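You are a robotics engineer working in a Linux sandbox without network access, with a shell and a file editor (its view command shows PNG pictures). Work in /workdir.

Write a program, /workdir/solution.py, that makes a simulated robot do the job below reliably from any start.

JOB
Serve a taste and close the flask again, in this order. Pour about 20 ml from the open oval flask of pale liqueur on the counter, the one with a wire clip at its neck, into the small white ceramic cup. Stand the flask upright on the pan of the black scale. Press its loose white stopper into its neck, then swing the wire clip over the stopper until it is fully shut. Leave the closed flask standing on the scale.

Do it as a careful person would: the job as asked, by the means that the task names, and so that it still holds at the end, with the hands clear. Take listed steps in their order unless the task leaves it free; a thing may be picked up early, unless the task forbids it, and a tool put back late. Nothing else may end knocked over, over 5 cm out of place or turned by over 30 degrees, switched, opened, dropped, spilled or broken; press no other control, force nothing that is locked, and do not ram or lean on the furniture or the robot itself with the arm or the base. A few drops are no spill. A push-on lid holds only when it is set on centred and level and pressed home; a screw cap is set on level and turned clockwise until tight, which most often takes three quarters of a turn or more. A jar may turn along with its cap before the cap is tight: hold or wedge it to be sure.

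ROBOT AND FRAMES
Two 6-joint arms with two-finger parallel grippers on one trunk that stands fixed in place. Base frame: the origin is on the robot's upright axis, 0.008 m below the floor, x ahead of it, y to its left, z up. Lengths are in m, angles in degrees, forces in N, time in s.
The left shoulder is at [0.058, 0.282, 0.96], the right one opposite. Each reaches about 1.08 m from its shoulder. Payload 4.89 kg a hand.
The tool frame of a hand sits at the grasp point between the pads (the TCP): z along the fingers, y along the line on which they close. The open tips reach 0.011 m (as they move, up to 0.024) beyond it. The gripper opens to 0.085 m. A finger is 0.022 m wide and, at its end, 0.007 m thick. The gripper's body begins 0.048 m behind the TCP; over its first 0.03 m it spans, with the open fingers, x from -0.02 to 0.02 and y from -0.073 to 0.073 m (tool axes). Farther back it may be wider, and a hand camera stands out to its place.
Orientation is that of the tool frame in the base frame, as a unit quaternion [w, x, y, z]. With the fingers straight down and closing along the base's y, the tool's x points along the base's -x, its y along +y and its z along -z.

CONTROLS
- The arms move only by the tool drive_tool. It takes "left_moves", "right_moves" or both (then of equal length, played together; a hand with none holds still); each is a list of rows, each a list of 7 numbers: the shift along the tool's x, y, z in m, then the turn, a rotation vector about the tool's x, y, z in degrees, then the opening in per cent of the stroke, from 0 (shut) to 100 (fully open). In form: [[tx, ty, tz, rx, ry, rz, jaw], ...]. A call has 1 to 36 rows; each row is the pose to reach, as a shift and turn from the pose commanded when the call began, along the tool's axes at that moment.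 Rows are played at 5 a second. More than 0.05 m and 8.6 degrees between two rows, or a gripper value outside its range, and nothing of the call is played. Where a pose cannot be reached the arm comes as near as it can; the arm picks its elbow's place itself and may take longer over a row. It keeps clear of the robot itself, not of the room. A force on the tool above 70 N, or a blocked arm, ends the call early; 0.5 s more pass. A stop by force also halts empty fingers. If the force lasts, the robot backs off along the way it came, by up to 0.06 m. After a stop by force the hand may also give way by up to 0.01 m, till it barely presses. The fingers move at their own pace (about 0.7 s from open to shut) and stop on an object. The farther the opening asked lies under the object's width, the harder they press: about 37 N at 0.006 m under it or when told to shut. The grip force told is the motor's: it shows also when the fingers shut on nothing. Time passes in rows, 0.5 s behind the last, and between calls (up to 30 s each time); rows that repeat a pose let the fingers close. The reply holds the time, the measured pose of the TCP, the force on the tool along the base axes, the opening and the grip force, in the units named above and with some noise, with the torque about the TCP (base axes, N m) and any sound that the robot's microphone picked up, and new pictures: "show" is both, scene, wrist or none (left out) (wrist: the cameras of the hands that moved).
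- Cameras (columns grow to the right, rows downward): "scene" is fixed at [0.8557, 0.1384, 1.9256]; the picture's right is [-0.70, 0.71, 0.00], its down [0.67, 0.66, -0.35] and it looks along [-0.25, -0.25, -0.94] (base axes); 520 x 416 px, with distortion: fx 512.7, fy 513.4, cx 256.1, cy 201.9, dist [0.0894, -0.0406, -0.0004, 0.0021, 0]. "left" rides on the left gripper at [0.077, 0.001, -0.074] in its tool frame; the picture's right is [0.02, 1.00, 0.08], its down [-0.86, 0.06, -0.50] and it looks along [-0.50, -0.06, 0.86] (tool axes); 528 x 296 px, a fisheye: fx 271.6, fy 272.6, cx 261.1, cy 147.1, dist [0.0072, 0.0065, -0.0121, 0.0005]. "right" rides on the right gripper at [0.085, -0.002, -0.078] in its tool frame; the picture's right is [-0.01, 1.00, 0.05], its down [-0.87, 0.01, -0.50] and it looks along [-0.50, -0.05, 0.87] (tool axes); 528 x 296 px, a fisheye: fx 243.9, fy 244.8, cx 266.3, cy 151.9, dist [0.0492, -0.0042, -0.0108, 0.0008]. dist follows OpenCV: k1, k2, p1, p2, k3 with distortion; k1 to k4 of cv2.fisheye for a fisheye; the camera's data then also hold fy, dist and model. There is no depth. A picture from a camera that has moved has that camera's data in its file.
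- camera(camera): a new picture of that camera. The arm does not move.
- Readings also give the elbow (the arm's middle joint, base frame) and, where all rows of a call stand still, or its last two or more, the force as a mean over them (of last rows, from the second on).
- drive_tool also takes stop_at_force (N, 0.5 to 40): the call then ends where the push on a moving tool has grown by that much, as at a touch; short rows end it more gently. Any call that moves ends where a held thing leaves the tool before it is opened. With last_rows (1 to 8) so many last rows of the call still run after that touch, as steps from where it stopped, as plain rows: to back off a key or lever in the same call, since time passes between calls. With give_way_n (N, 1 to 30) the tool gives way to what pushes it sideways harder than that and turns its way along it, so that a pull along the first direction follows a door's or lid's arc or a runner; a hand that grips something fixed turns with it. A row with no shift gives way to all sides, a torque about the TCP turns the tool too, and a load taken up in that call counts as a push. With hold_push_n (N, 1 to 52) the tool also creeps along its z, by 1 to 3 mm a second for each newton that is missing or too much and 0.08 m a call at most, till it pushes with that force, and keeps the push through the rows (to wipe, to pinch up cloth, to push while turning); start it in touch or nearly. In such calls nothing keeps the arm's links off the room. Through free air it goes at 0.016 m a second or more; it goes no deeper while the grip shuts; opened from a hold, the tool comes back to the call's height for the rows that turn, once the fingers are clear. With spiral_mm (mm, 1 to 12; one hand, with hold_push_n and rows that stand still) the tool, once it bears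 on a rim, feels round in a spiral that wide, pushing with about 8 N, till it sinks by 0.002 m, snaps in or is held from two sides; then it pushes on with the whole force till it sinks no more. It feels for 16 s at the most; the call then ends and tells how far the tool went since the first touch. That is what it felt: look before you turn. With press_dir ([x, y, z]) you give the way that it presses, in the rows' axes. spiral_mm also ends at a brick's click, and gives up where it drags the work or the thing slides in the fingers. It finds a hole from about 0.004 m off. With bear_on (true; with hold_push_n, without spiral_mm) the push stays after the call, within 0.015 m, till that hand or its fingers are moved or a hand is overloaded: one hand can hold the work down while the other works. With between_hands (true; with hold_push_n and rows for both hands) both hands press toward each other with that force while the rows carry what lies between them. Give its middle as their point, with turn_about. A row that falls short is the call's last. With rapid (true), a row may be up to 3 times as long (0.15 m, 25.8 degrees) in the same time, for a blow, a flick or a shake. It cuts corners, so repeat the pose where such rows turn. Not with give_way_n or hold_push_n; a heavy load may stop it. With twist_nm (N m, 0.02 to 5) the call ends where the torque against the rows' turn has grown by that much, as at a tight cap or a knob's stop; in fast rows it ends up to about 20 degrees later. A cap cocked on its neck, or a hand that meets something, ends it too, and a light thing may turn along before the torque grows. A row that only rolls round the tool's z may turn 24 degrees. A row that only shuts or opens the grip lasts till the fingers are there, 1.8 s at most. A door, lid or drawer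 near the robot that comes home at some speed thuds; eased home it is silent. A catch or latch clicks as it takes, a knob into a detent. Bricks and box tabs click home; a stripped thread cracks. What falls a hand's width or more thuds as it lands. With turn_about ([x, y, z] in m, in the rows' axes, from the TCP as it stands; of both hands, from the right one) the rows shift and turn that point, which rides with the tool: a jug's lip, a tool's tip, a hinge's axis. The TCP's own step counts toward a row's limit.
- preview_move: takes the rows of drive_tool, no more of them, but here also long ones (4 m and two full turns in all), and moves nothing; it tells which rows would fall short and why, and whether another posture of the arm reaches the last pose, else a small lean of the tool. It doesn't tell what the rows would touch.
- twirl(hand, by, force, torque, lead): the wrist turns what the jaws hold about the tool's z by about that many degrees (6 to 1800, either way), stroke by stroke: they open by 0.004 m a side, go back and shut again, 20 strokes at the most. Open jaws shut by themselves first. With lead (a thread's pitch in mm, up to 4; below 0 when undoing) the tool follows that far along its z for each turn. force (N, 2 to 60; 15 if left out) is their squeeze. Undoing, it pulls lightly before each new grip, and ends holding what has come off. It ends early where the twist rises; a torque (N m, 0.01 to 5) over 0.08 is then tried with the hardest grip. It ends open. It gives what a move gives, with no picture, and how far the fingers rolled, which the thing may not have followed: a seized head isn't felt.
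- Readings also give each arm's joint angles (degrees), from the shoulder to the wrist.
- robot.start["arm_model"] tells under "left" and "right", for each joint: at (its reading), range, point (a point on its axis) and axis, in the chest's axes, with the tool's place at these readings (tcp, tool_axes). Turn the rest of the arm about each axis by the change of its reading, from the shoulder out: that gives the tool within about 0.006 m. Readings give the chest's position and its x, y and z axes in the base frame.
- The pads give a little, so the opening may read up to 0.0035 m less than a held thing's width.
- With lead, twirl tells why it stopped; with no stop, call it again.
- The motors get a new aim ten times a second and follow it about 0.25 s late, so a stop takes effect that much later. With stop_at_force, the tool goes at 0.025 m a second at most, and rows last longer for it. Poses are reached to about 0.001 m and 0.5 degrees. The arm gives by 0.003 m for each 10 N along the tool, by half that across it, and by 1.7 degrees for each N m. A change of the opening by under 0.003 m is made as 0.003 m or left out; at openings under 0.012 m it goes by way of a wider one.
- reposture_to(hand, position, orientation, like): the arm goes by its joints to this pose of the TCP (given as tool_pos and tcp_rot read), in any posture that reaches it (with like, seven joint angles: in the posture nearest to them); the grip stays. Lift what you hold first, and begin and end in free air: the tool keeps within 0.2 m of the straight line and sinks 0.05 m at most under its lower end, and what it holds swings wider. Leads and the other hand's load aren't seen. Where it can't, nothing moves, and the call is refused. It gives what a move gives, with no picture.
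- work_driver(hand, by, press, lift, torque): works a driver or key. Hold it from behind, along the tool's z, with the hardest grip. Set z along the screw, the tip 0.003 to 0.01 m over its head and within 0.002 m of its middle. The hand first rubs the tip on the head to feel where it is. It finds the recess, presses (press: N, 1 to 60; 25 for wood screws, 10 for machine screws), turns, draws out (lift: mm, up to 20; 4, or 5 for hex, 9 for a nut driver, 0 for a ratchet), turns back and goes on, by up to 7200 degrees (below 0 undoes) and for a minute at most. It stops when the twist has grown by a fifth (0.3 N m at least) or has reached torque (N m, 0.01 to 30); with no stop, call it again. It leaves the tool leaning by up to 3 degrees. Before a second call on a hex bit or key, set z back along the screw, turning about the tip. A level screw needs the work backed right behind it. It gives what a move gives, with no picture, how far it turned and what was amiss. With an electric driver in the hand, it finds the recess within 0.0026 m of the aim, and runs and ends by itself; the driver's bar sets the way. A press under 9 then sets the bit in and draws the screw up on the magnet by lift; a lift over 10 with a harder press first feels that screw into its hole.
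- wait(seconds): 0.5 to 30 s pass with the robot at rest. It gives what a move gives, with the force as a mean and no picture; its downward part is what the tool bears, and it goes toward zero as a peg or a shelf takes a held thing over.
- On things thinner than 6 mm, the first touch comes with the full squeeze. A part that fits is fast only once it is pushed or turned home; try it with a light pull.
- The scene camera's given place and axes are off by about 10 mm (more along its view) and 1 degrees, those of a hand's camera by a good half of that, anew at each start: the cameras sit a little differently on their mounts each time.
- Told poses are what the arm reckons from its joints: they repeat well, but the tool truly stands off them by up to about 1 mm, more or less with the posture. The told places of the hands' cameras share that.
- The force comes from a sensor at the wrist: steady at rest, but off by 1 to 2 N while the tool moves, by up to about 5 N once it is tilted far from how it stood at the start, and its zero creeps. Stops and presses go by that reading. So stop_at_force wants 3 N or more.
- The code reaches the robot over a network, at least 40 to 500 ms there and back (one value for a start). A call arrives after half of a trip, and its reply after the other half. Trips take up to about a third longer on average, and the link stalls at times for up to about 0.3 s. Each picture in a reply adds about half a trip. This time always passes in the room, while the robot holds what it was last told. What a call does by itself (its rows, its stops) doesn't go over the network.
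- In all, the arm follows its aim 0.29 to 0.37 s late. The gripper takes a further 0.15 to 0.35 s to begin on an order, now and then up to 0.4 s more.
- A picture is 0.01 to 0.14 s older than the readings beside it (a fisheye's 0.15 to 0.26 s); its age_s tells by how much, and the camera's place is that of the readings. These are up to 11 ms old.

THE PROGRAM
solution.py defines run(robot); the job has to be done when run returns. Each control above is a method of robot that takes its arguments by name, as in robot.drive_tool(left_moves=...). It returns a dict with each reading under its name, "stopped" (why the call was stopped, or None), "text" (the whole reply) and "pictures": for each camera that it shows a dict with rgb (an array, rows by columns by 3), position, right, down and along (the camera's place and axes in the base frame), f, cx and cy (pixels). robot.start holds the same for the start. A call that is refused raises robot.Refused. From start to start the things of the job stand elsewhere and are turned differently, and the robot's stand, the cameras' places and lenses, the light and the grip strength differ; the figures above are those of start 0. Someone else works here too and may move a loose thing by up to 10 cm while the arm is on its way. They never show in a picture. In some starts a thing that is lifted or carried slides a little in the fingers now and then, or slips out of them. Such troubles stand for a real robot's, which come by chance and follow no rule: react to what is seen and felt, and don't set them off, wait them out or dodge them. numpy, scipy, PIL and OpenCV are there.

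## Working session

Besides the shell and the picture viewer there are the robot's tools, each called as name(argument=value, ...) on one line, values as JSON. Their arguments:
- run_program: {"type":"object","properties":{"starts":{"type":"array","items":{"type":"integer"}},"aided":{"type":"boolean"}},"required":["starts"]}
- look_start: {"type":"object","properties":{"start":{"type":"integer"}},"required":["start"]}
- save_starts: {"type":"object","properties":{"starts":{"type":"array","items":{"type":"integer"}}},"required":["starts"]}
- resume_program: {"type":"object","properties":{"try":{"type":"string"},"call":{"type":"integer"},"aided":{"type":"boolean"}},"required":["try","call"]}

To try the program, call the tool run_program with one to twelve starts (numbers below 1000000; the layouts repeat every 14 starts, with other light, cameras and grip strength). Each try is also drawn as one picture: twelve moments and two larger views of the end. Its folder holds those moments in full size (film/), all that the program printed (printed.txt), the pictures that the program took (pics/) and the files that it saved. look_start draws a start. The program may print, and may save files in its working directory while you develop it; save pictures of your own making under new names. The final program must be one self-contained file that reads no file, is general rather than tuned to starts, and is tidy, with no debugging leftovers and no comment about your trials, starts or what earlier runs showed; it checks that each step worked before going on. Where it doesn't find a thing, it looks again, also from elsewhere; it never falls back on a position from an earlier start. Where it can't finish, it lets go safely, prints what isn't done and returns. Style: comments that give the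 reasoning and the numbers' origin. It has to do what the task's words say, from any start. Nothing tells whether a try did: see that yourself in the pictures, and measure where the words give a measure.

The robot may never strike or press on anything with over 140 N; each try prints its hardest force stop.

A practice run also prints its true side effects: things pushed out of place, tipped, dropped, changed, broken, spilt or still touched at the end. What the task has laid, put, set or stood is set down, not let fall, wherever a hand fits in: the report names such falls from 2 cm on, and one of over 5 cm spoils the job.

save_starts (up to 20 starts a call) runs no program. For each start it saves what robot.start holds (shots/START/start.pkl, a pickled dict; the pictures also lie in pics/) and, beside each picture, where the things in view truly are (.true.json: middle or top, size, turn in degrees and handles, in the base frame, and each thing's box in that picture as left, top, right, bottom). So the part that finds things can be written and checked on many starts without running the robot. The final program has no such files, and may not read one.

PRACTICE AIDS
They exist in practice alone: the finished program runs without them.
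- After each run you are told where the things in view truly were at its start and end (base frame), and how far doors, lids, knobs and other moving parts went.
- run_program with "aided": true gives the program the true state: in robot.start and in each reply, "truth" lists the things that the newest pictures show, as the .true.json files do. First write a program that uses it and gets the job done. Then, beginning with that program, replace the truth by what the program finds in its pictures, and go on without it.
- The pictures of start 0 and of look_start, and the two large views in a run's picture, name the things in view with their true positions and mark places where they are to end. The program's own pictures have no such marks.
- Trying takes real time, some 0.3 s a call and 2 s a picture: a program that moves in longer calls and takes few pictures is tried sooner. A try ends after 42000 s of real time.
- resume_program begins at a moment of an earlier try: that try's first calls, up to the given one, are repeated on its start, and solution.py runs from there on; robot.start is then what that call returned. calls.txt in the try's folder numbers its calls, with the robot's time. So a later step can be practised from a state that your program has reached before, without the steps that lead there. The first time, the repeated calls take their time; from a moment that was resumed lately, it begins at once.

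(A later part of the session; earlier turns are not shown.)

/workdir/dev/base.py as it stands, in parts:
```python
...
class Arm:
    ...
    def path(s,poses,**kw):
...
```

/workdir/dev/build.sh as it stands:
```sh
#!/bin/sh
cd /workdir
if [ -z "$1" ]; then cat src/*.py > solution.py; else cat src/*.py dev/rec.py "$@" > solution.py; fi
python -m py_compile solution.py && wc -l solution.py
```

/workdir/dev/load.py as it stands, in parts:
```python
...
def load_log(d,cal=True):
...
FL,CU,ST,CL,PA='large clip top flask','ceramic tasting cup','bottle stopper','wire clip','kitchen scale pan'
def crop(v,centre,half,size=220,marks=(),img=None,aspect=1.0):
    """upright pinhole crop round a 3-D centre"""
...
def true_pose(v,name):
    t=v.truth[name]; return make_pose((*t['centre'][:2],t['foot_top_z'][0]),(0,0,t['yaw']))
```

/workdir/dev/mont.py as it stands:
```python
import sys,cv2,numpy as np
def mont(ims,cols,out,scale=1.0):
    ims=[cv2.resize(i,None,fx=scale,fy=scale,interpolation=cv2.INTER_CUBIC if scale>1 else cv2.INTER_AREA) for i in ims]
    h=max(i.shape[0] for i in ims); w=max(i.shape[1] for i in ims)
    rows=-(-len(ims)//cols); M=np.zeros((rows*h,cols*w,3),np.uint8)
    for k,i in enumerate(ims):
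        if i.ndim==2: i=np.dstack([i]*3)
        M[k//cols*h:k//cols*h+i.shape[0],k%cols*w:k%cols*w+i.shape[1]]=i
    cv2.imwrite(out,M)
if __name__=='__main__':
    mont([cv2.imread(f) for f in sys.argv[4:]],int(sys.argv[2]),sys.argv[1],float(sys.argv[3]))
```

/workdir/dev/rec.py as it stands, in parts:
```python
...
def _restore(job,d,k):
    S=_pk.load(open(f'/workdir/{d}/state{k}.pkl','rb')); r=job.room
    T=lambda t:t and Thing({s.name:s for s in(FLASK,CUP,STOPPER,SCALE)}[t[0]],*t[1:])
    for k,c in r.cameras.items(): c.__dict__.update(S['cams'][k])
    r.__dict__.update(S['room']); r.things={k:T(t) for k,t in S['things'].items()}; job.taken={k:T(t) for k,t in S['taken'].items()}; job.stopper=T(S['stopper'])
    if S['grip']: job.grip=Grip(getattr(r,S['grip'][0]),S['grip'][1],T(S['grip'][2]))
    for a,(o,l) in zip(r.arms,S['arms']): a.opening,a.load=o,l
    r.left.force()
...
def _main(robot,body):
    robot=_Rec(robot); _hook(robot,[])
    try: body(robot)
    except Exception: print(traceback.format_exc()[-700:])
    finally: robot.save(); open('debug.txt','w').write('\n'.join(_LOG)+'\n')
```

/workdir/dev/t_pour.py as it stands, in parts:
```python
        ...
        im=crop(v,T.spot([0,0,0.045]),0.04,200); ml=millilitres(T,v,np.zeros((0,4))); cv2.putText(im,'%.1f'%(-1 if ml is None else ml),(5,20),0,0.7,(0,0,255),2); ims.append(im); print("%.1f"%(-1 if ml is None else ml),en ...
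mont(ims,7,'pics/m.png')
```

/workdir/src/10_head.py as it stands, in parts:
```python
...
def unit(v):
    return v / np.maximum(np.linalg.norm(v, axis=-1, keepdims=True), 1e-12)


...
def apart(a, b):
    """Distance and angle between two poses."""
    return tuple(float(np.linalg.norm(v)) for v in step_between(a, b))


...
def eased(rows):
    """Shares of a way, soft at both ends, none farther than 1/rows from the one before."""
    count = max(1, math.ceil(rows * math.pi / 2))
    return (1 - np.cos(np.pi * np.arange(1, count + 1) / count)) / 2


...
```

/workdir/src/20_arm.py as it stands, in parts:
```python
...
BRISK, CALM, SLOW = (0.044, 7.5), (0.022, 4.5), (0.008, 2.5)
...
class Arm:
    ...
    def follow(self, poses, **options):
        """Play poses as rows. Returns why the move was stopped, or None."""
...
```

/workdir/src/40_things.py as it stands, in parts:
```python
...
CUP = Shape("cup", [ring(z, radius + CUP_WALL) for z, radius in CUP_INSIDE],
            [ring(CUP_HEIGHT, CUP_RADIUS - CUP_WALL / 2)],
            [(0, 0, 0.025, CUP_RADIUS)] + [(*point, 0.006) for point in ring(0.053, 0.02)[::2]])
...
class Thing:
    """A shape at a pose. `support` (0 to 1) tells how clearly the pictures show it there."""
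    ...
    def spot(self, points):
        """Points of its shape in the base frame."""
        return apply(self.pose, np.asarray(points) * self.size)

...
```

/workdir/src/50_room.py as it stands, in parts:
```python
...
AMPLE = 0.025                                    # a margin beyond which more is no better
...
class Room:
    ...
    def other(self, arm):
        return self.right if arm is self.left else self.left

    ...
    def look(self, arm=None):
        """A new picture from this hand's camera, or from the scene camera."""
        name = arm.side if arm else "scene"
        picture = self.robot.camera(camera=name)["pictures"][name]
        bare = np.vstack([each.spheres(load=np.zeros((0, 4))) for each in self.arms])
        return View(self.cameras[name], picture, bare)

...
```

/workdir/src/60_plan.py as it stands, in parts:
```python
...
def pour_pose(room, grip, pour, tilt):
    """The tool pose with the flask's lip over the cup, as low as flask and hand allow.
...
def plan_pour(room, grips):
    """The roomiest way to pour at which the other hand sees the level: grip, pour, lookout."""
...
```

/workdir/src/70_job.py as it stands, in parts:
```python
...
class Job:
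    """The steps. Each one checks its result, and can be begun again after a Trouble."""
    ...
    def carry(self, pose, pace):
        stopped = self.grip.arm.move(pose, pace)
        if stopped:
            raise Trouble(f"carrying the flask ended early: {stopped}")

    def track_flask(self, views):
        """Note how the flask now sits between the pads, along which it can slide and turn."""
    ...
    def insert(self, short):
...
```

```bash
cd /workdir && head -120 runs/019_start16/debug.txt | cut -c1-140; ls runs/019_start16
```

```text
25 STEP stand
31 confirm flask True sup 0.32 err [-0.4 -1.   0.2] tilt 0.0/0 yaw -1.0
34 confirm flask True sup 0.30 err [-0.4 -1.   0.2] tilt 0.0/0 yaw 0.3
50 track False [-74.   -0.   24.1] err [-0.3  1.7 -0.5] tilt 0.2/0 yaw 0.8
57 confirm flask True sup 0.35 err [-2.9  0.1  0.2] tilt 0.0/0 yaw 1.0
62 STEP pour
66 confirm flask True sup 0.26 err [-2.2  1.4  0.2] tilt 0.0/0 yaw -1.0
69 confirm flask True sup 0.24 err [-1.9  1.6  0.2] tilt 0.0/0 yaw -1.0
79 confirm cup True sup 0.59 err [ 0.1 -0.4 -0.6] tilt 0.0/0
79 STEP fill_cup
82 track True [-76.5   1.1  18.7] err [-0.2 -1.1 -1.2] tilt 1.1/0 yaw -1.0
85 track True [-77.3   2.7  13.9] err [-2.5 -0.7 -2. ] tilt 56.7/57
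85 cup 0.0 tilt 56.7
88 track False [-77.3   2.7  13.9] err [-2.  -0.6 -1.9] tilt 58.4/58
88 cup 0.0 tilt 58.4
91 track False [-77.3   2.7  13.9] err [-2.7 -0.3 -2.4] tilt 62.7/63
91 cup 0.0 tilt 62.7
94 track False [-77.3   2.7  13.9] err [-2.2  0.1 -2.5] tilt 66.7/67
94 cup 0.0 tilt 66.7
97 track True [-76.5   3.9  18.3] err [-0.8  0.4 -3.9] tilt 69.3/70
97 cup 0.0 tilt 69.3
100 track False [-76.5   3.9  18.3] err [-1.   0.  -4.7] tilt 71.5/72
100 cup 0.0 tilt 71.5
103 track False [-76.5   3.9  18.3] err [-0.8  0.1 -5. ] tilt 74.3/75
103 cup 0.0 tilt 74.3
106 track False [-76.5   3.9  18.3] err [-0.7  0.  -4.6] tilt 75.7/76
106 cup 0.0 tilt 75.7
109 track False [-76.5   3.9  18.3] err [-0.8  0.2 -4. ] tilt 77.8/78
109 cup 0.0 tilt 77.8
112 track False [-76.5   3.9  18.3] err [-0.8  0.  -3.7] tilt 78.8/79
112 cup 0.0 tilt 78.8
115 track False [-76.5   3.9  18.3] err [-1.3  0.6 -4.7] tilt 80.2/81
115 cup 0.0 tilt 80.2
118 track False [-76.5   3.9  18.3] err [-1.3  0.7 -4.3] tilt 80.7/81
118 cup 0.0 tilt 80.7
121 track False [-76.5   3.9  18.3] err [-1.   0.6 -4.3] tilt 81.7/82
121 cup 0.0 tilt 81.7
124 track True [-75.5   2.2  23.2] err [ 1.   1.5 -3.4] tilt 81.2/82
124 cup 0.0 tilt 81.2
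127 track True [-76.2   2.3  19.2] err [-0.8  1.2 -2.6] tilt 82.4/83
127 cup 0.0 tilt 82.4
130 track False [-76.2   2.3  19.2] err [-0.9  0.8 -2.6] tilt 81.3/82
130 cup 0.0 tilt 81.3
133 track False [-76.2   2.3  19.2] err [-0.7  0.4 -3.2] tilt 81.3/82
133 cup 0.0 tilt 81.3
136 track False [-76.2   2.3  19.2] err [-0.3  0.7 -3.3] tilt 82.8/83
136 cup 1.6537208228466536 tilt 82.8
139 track True [-80.9   2.6  16.9] err [-1.9  4.4 -2.7] tilt 83.3/83
139 cup 1.6537208228466536 tilt 83.3
142 track True [-76.2   1.9  17.5] err [-0.5  0.9 -2.1] tilt 80.8/81
142 cup 1.6537208228466536 tilt 80.8
145 track False [-76.2   1.9  17.5] err [-1.2  0.2 -2.1] tilt 80.8/81
145 cup 1.6537208228466536 tilt 80.8
148 track True [-76.    1.6  22.5] err [ 0.9  1.5 -2.4] tilt 80.2/81
148 cup 1.8679296686534537 tilt 80.2
151 track True [-76.7   1.6  18. ] err [-1.   0.6 -2.4] tilt 80.9/81
151 cup 3.4150078534191617 tilt 80.9
154 track False [-76.7   1.6  18. ] err [-1.2  1.3 -1.5] tilt 78.4/79
154 cup 3.4150078534191617 tilt 78.4
157 track False [-76.7   1.6  18. ] err [-1.   1.1 -1.8] tilt 79.1/80
157 cup 3.4150078534191617 tilt 79.1
160 track False [-76.7   1.6  18. ] err [-0.8  1.2 -1.5] tilt 79.6/80
160 cup 3.6429007815794288 tilt 79.6
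163 track True [-75.2   1.6  21.9] err [ 1.1  1.1 -2.5] tilt 79.0/80
163 cup 3.8725340083323445 tilt 79.0
166 track True [-76.3   2.2  18.5] err [-0.2  0.3 -2.6] tilt 79.9/80
166 cup 4.103914153299793 tilt 79.9
169 track True [-76.2   2.3  22.3] err [ 0.8  1.5 -3. ] tilt 77.6/79
169 cup 4.103914153299793 tilt 77.6
172 track False [-76.2   2.3  22.3] err [ 0.5  1.4 -4.1] tilt 77.0/78
172 cup 3.6429007815794288 tilt 77.0
175 track False [-76.2   2.3  22.3] err [ 0.9  1.6 -3.3] tilt 77.5/79
175 cup 3.8725340083323445 tilt 77.5
178 track False [-76.2   2.3  22.3] err [ 0.2  1.9 -3.8] tilt 77.9/79
178 cup 3.6429007815794288 tilt 77.9
181 track False [-76.2   2.3  22.3] err [ 0.7  1.8 -2.9] tilt 78.8/80
181 cup 4.103914153299793 tilt 78.8
184 track False [-76.2   2.3  22.3] err [ 0.1  1.8 -3.5] tilt 78.8/80
184 cup 3.8725340083323445 tilt 78.8
187 track True [-77.1   3.   19.3] err [-1.   1.7 -3.8] tilt 80.3/81
187 cup 3.6429007815794288 tilt 80.3
190 track True [-75.7   2.3  22. ] err [ 0.6  1.  -2.5] tilt 77.9/79
190 cup 3.6429007815794288 tilt 77.9
193 track False [-75.7   2.3  22. ] err [ 1.   0.8 -3.3] tilt 77.4/79
193 cup 3.8725340083323445 tilt 77.4
196 track False [-75.7   2.3  22. ] err [ 0.1  0.8 -3. ] tilt 78.0/79
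196 cup 4.103914153299793 tilt 78.0
199 track False [-75.7   2.3  22. ] err [ 0.6  0.8 -2.5] tilt 78.7/80
199 cup 4.103914153299793 tilt 78.7
202 track True [-77.4   3.4  19.5] err [-0.7  1.5 -4.5] tilt 79.6/80
202 cup 3.8725340083323445 tilt 79.6
205 track False [-77.4   3.4  19.5] err [-1.8  1.2 -4.4] tilt 78.1/79
205 cup 3.8725340083323445 tilt 78.1
208 track False [-77.4   3.4  19.5] err [-0.3  1.5 -3.5] tilt 78.7/79
208 cup 3.8725340083323445 tilt 78.7
211 track False [-77.4   3.4  19.5] err [-0.9  1.5 -3.6] tilt 78.7/79
211 cup 4.103914153299793 tilt 78.7
214 track False [-77.4   3.4  19.5] err [-1.5  1.7 -3.9] tilt 79.7/80
214 cup 4.337047836103653 tilt 79.7
217 track False [-77.4   3.4  19.5] err [-1.4  1.7 -3.6] tilt 80.2/81
217 cup 4.571941676365809 tilt 80.2
220 track False [-77.4   3.4  19.5] err [-1.1  1.7 -4.4] tilt 80.6/81
220 cup 4.103914153299793 tilt 80.6
223 track True [-76.1   2.8  23.2] err [ 0.7  2.1 -4. ] tilt 80.4/82
223 cup 3.8725340083323445 tilt 80.4
226 track True [-76.9   3.1  19.5] err [-0.8  1.3 -3.7] tilt 80.4/81
226 cup 3.8725340083323445 tilt 80.4
229 track False [-76.9   3.1  19.5] err [-1.4  1.8 -3.2] tilt 79.0/80
229 cup 4.337047836103653 tilt 79.0
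232 track False [-76.9   3.1  19.5] err [-1.   1.5 -4.1] tilt 79.4/80
232 cup 4.337047836103653 tilt 79.4
235 track False [-76.9   3.1  19.5] err [-0.6  1.5 -4. ] tilt 80.1/81
235 cup 4.103914153299793 tilt 80.1
238 track True [-76.    2.8  23.1] err [ 0.9  1.9 -3.8] tilt 80.2/81
238 cup 4.571941676365809 tilt 80.2
241 track False [-76.    2.8  23.1] err [ 0.7  1.9 -3.7] tilt 79.4/81
241 cup 4.337047836103653 tilt 79.4
244 track False [-76.    2.8  23.1] err [ 0.9  2.1 -3.5] tilt 80.0/81
244 cup 2.9644164143890532 tilt 80.0
247 track True [-76.5   2.6  18.6] err [-1.1  1.4 -3. ] tilt 81.3/82
cal.pkl
calls.txt
debug.txt
film
film.png
log.pkl
pics
printed.txt
solution.py
state25.pkl
state62.pkl
state79.pkl
w062.png
```

```bash
cd /workdir && cat > dev/t_pour2.py <<'E'
import sys; sys.path.insert(0,'dev')
from load import *
d=sys.argv[1]; a,b,s=map(int,sys.argv[2:5]); half=float(os.environ.get('H',0.055)); S=int(os.environ.get('S',260))
views,cams,h,truth,log=load_log(d); ims=[]
V=[v for v in views if 'fill_cup' in v.st and a<=v.k<=b and v.name!='scene'][::s]
for v in V:
    P=true_pose(v,CU); P[2,3]=h; T=Thing(CUP,P)
    im=crop(v,T.spot([0,0,0.05]),half,S); cv2.putText(im,'%d'%v.k,(5,20),0,0.6,(0,0,255),2); ims.append(im)
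mont(ims,int(os.environ.get('C',6)),'pics/m.png')
E
python dev/t_pour2.py runs/019_start15 122 180 1; python -c "
import cv2,numpy as np
a=[cv2.resize(cv2.imread('runs/'+f),None,fx=4,fy=4,interpolation=cv2.INTER_CUBIC) for f in ['019_start15/w058.png','019_start15/w197.png','019_start16/w062.png']]
cv2.imwrite('pics/w.png',np.hstack(a))"
```

```text
(no output)
```

View /workdir/pics/m.png

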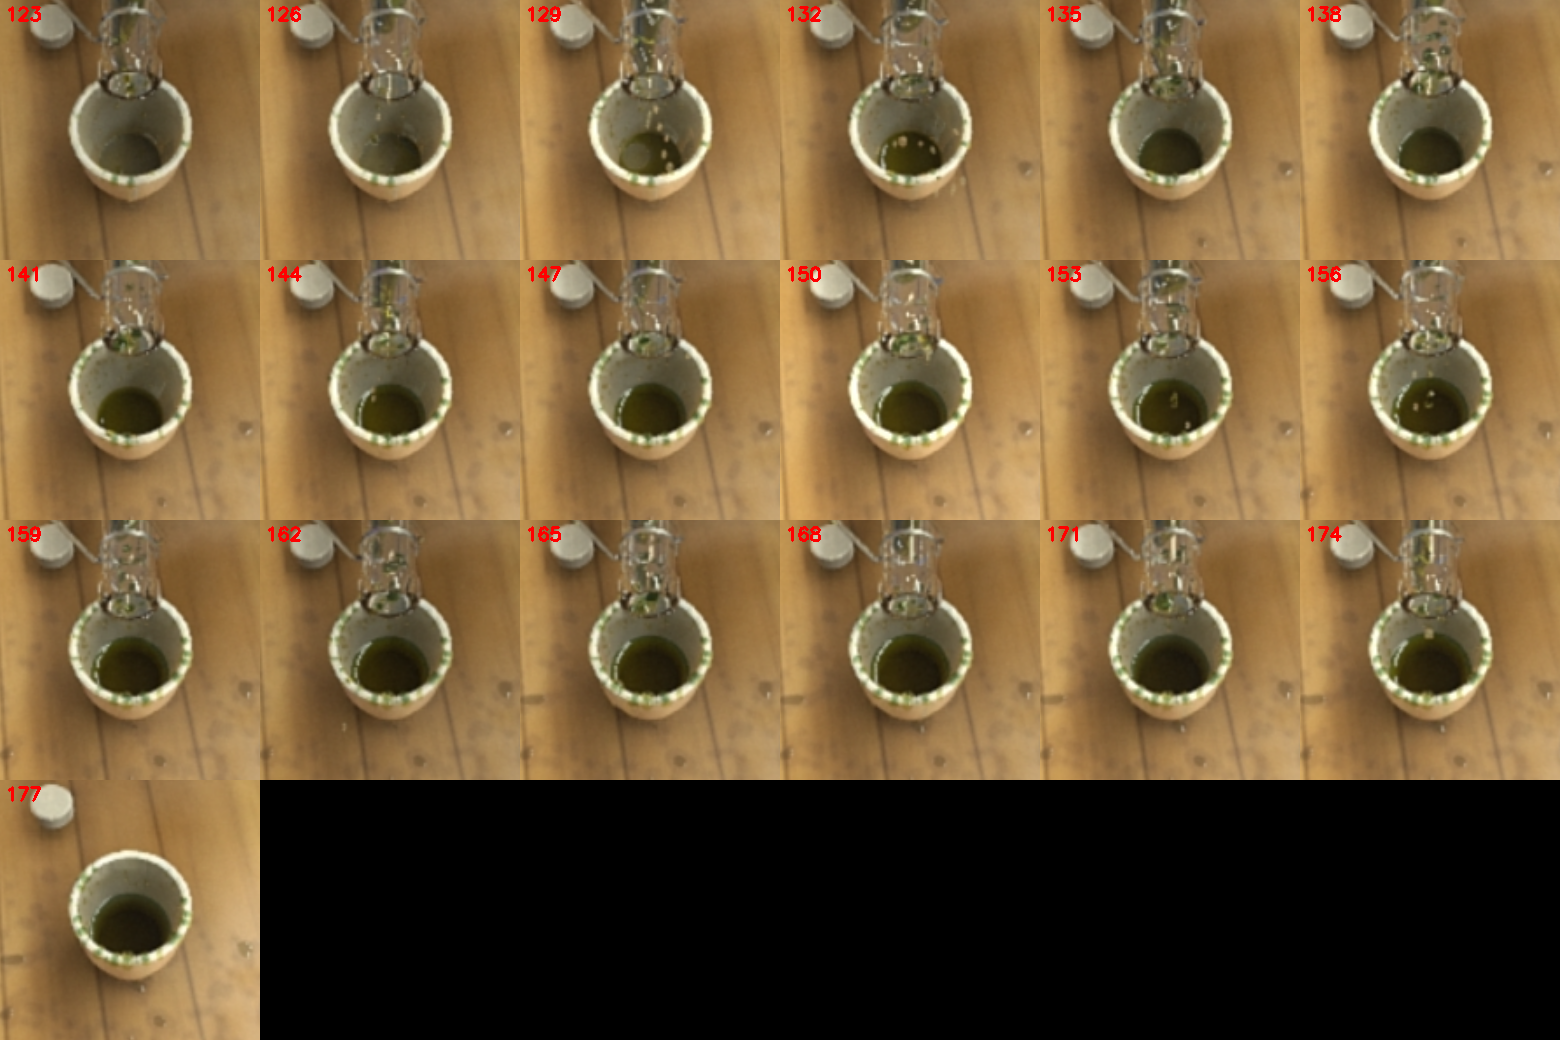

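View /workdir/pics/w.png

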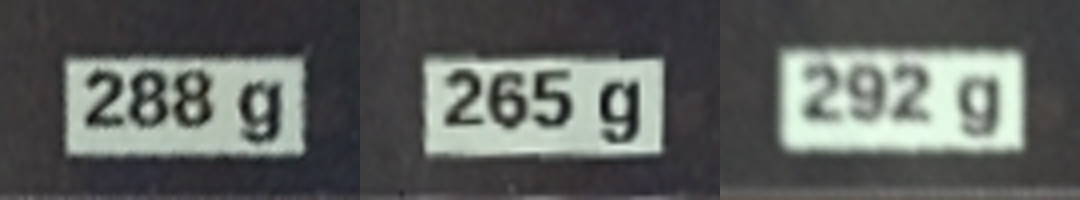

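```bash
cd /workdir && H=0.11 S=390 C=4 python dev/t_pour2.py runs/019_start16 130 900 20; tail -5 runs/019_start16/debug.txt; tail runs/019_start16/printed.txt; python - <<'E'
import sys; sys.path.insert(0,'dev')
from load import *
for d,k in (('runs/019_start15',150),('runs/019_start16',140)):
    views,cams,h,truth,log=load_log(d)
    v=[v for v in views if v.k>=k][0]
    print(v.truth[FL],v.truth[CU],h)
    print(log[v.k-1][2]['text'])
E
```

```text
712 track False [-87.2   6.3  14.1] err [-2.7  9.7 -9.6] tilt 80.5/78
712 cup 53.31791257391751 tilt 80.5
715 cup 7.529170813701675 tilt 0.4
715 fill_cup RAISED Trouble('the cup holds only about 8 ml')
715 pour RAISED Trouble('the cup holds only about 8 ml')
  File "solution.py", line 1207, in pour
    print(f"Poured about {self.fill_cup(pour, watcher):.0f} ml.")
                          ~~~~~~~~~~~~~^^^^^^^^^^^^^^^
  File "solution.py", line 1501, in g
    try: r=f(self,*a,**k)
           ~^^^^^^^^^^^^^
  File "solution.py", line 1245, in fill_cup
    raise Trouble(f"the cup holds only about {volume:.0f} ml")
<run_path>.Trouble: the cup holds only about 8 ml

{'name': 'large clip top flask', 'centre': [0.832, -0.056, 0.919], 'size': [0.071, 0.034, 0.182], 'yaw': -7.0, 'tilt': 85, 'foot_top_z': [0.881, 0.958]} {'name': 'ceramic tasting cup', 'centre': [0.849, 0.042, 0.88], 'size': [0.05, 0.049, 0.058], 'yaw': 112.0, 'tilt': 0, 'foot_top_z': [0.851, 0.909]} 0.8510439844394995
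time_s: 274.6
left_tool_pos: [0.865, 0.0964, 0.9699]
left_tcp_rot: [-0.321, -0.604, 0.655, -0.32]
left_force: [-0.3, 0.6, 0.1]
left_mean force: [-0.23, 0.75, 0.01]
left_ft_torque: [0.02, -0.02, 0.03]
left_finger_gap: 0.0851
left_grip_force: 0.1
left_joint angles: [-0.4, 51.9, 0.0, 53.4, 101.4, 36.2, 83.0]
left_elbow: [0.3942, 0.4151, 1.222]
right_tool_pos: [0.8292, -0.068, 0.9184]
right_tcp_rot: [0.397, 0.667, 0.516, 0.364]
right_force: [0.7, 1.1, -2.5]
right_mean force: [0.54, 1.0, -2.39]
right_ft_torque: [-0.06, 0.14, -0.13]
right_finger_gap: 0.0331
right_grip_force: 87.6
right_joint angles: [23.7, 52.2, 0.0, 54.5, -12.3, -120.1, -69.6]
right_elbow: [0.365, -0.2781, 1.2199]
chest position: [0.0, -0.0001, 0.96]
chest axes: [[1.0, 0.0, -0.0001], [0.0, 1.0, 0.0], [0.0001, 0.0, 1.0]]
{'name': 'large clip top flask', 'centre': [0.644, 0.107, 0.928], 'size': [0.071, 0.034, 0.182], 'yaw': -164.0, 'tilt': 81, 'foot_top_z': [0.885, 0.971]} {'name': 'ceramic tasting cup', 'centre': [0.676, 0.021, 0.888], 'size': [0.05, 0.049, 0.058], 'yaw': -44.0, 'tilt': 0, 'foot_top_z': [0.858, 0.917]} 0.8583678247870212
time_s: 272.5
left_tool_pos: [0.6922, 0.0288, 1.0497]
left_tcp_rot: [-0.015, 0.944, -0.328, -0.035]
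left_force: [-1.2, -0.4, 0.1]
left_mean force: [-1.31, -0.22, 0.22]
left_ft_torque: [0.06, -0.19, -0.01]
left_finger_gap: 0.0853
left_grip_force: 0.1
left_joint angles: [21.9, 37.3, 0.0, 52.7, 85.9, 91.5, 163.6]
left_elbow: [0.2968, 0.3181, 1.298]
right_tool_pos: [0.6375, 0.1194, 0.9269]
right_tcp_rot: [-0.437, 0.74, -0.415, 0.299]
right_force: [1.2, 1.4, -1.4]
right_mean force: [1.21, 1.34, -1.47]
right_ft_torque: [-0.22, 0.16, -0.04]
right_finger_gap: 0.0331
right_grip_force: 65.6
right_joint angles: [36.0, 38.0, 0.0, 78.0, -0.3, -98.7, 89.2]
right_elbow: [0.268, -0.2611, 1.2948]
chest position: [0.0, -0.0, 0.9599]
chest axes: [[1.0, 0.0, -0.0001], [0.0, 1.0, 0.0], [0.0001, 0.0, 1.0]]
```

View /workdir/pics/m.png

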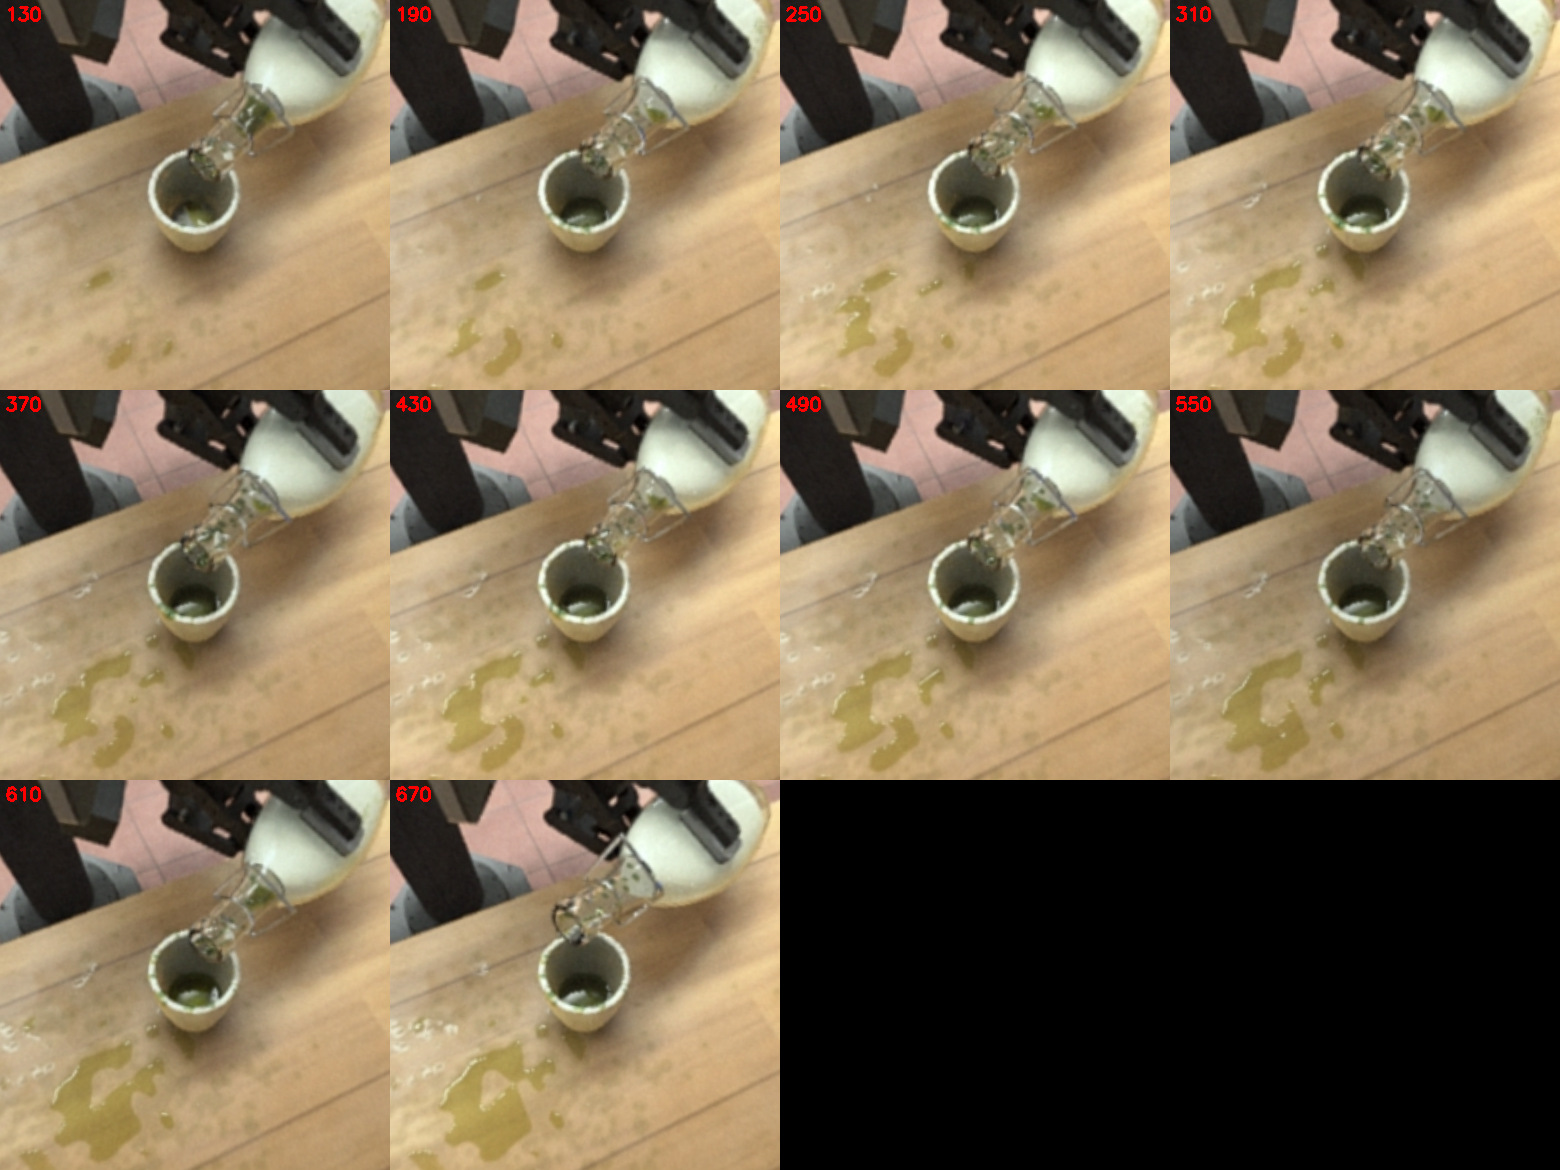

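```bash
cd /workdir && cat > dev/t_spill.py <<'E'
import sys; sys.path.insert(0,'dev')
from load import *
d=sys.argv[1]; a,b,s=map(int,sys.argv[2:5]); half=float(os.environ.get('H',0.11)); S=int(os.environ.get('S',300))
views,cams,h,truth,log=load_log(d); ims=[]
V=[v for v in views if 'fill_cup' in v.st and a<=v.k<=b and v.name!='scene'][::s]
ref=None
for v in V:
    P=true_pose(V[0],CU); P[2,3]=h; T=Thing(CUP,P)
    ax=unit((P[:3,3]-V[-1].truth[FL]['centre'])*[1,1,0])
    im=crop(v,T.spot([0,0,0.0])+ax*0.03,half,S); 
    cv2.putText(im,'%d t%.0f %d'%(v.k,v.rd['time_s'],v.truth[FL]['tilt']),(5,20),0,0.6,(0,0,255),2); ims.append(im)
mont(ims,int(os.environ.get('C',5)),'pics/m.png')
E
python dev/t_spill.py runs/019_start16 83 142 1
```

```text
(no output)
```

View /workdir/pics/m.png

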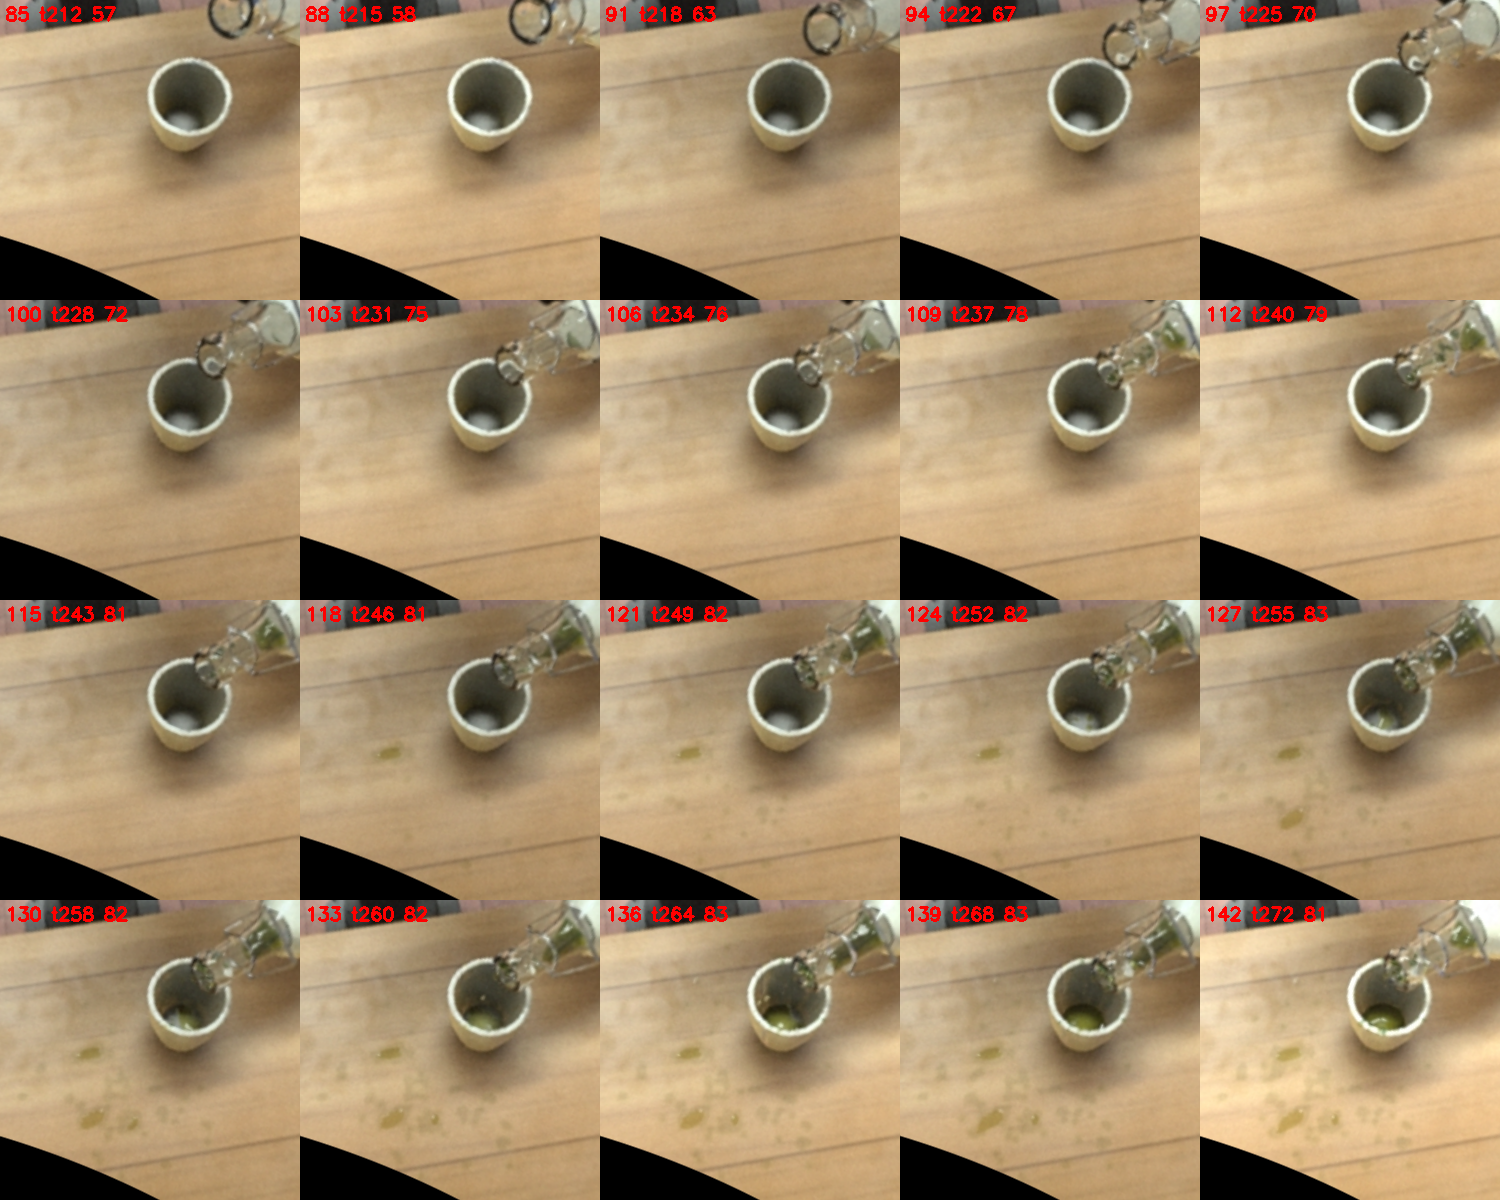

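```bash
cd /workdir && cat > dev/x_spit.py <<'E'
def _body(robot):
    job=Job(robot); _restore(job,'runs/019_start15',78); room=job.room
    (arm,_,_),pour,lookout=plan_pour(room,[(job.grip,AMPLE)]); w=room.other(arm); print(pour, apart(w.pose,lookout.pose))
    job.track_flask([room.look(w), room.look(arm), room.look()])
    def fill_cup():
        job.carry(pour_pose(room,job.grip,pour,56),CALM)
        t0=56
        for t in (78,81,82.5):
            arm.follow([pour_pose(room,job.grip,pour,t0+(t-t0)*s) for s in eased((t-t0)/1.0+3)]); t0=t
            robot.wait(seconds=1); room.look(w); room.look(w)
            robot.wait(seconds=20); room.look(w); room.look(arm)
    fill_cup()
def run(robot): _main(robot,_body)
E
dev/build.sh dev/x_spit.py
```

```text
1534 solution.py
```

resume_program(try="019_start15", call=78, aided=true)

```text
start 15: the program ran to its end; ended at 284 s after 27 calls; force stops 0; side effects: stock clip tipped; stock clip is still touched; picture: runs/020_start15/film.png
truly, at the start (base frame, m): large clip top flask middle [0.665, 0.025, 0.942], turned -28.0 degrees; ceramic tasting cup middle [0.849, 0.042, 0.88], turned 112.0 degrees; kitchen scale pan top [0.885, -0.254, 0.869], turned -73.0 degrees; wire clip middle [0.653, 0.002, 1.009], turned to 85.0 degrees (shut 0.0, open 85.0)
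truly, at the end (base frame, m): large clip top flask middle [0.833, -0.051, 0.917], turned -8.0 degrees; ceramic tasting cup middle [0.849, 0.042, 0.88], turned 112.0 degrees; kitchen scale pan top [0.885, -0.254, 0.869], turned -73.0 degrees; wire clip middle [0.856, 0.01, 0.948], turned to 85.0 degrees (shut 0.0, open 85.0); bottle stopper middle [0.879, -0.044, 0.859], turned -129.0 degrees; certificate card middle [0.97, 0.168, 0.851], its own corners [[0.94, 0.235, 0.851], [0.925, 0.109, 0.851], [1.0, 0.1, 0.851], [1.015, 0.226, 0.851]], 100% lying open; certificate card middle [0.988, 0.027, 0.851], its own corners [[0.947, 0.089, 0.851], [0.954, -0.038, 0.851], [1.03, -0.034, 0.851], [1.023, 0.093, 0.851]], 100% lying open; kitchen scale middle [0.867, -0.259, 0.86], turned -73.0 degrees; rubber stamp middle [1.122, 0.056, 0.89], turned -107.0 degrees; kitchen scale tare button middle [0.802, -0.337, 0.87], slid to -0.0 (shut 0.0, open 0.002); ink pad middle [1.15, -0.077, 0.859], turned -98.0 degrees; box lid middle [1.201, 0.195, 0.947], turned -94.0 degrees; gift box middle [1.201, 0.195, 0.899], turned -94.0 degrees; funnel middle [0.995, -0.402, 0.913], turned -18.0 degrees
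truly, parts that move: wire clip turns from 0 (shut) to 85 (open) degrees: 85 at the start, 85 to 85 on the way, 85 at the end; top base unit drawer slides from 0 (shut) to 475 (open) mm: 0 at the start, 0 to 0 on the way, 0 at the end; kitchen scale tare button slides from 0 (shut) to 2 (open) mm: -0 at the start, -0 to -0 on the way, -0 at the end; second base unit drawer slides from 0 (shut) to 475 (open) mm: 0 at the start, 0 to 0 on the way, 0 at the end; second top base unit drawer slides from 0 (shut) to 475 (open) mm: 0 at the start, 0 to 0 on the way, 0 at the end; second second base unit drawer slides from 0 (shut) to 475 (open) mm: 0 at the start, 0 to 0 on the way, 0 at the end
Pour(yaw=80, lean=25) (0.0016449388087608281, 0.08490305163487617)
```

```bash
cd /workdir && cp runs/019_start15/cal.pkl runs/020_start15/ && cat > dev/t_spill.py <<'E'
import sys; sys.path.insert(0,'dev')
from load import *
d=sys.argv[1]; a,b,s=map(int,sys.argv[2:5]); half=float(os.environ.get('H',0.11)); S=int(os.environ.get('S',300))
views,cams,h,truth,log=load_log(d); ims=[]
V=[v for v in views if 'fill_cup' in v.st and a<=v.k<=b and v.name==os.environ.get('CAM','left')][::s]
ref=None
for v in V:
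    P=true_pose(V[0],CU); P[2,3]=h; T=Thing(CUP,P)
    ax=unit((P[:3,3]-V[-1].truth[FL]['centre'])*[1,1,0])
    im=crop(v,T.spot([0,0,float(os.environ.get('Z',0))])+ax*float(os.environ.get('A',0.03)),half,S); 
    cv2.putText(im,'%d t%.1f %d'%(v.k,v.rd['time_s'],v.truth[FL]['tilt']),(5,20),0,0.6,(0,0,255),2); ims.append(im)
mont(ims,int(os.environ.get('C',5)),'pics/m.png')
E
S=500 C=3 A=0.01 python dev/t_spill.py runs/020_start15 0 142 1
```

```text
(no output)
```

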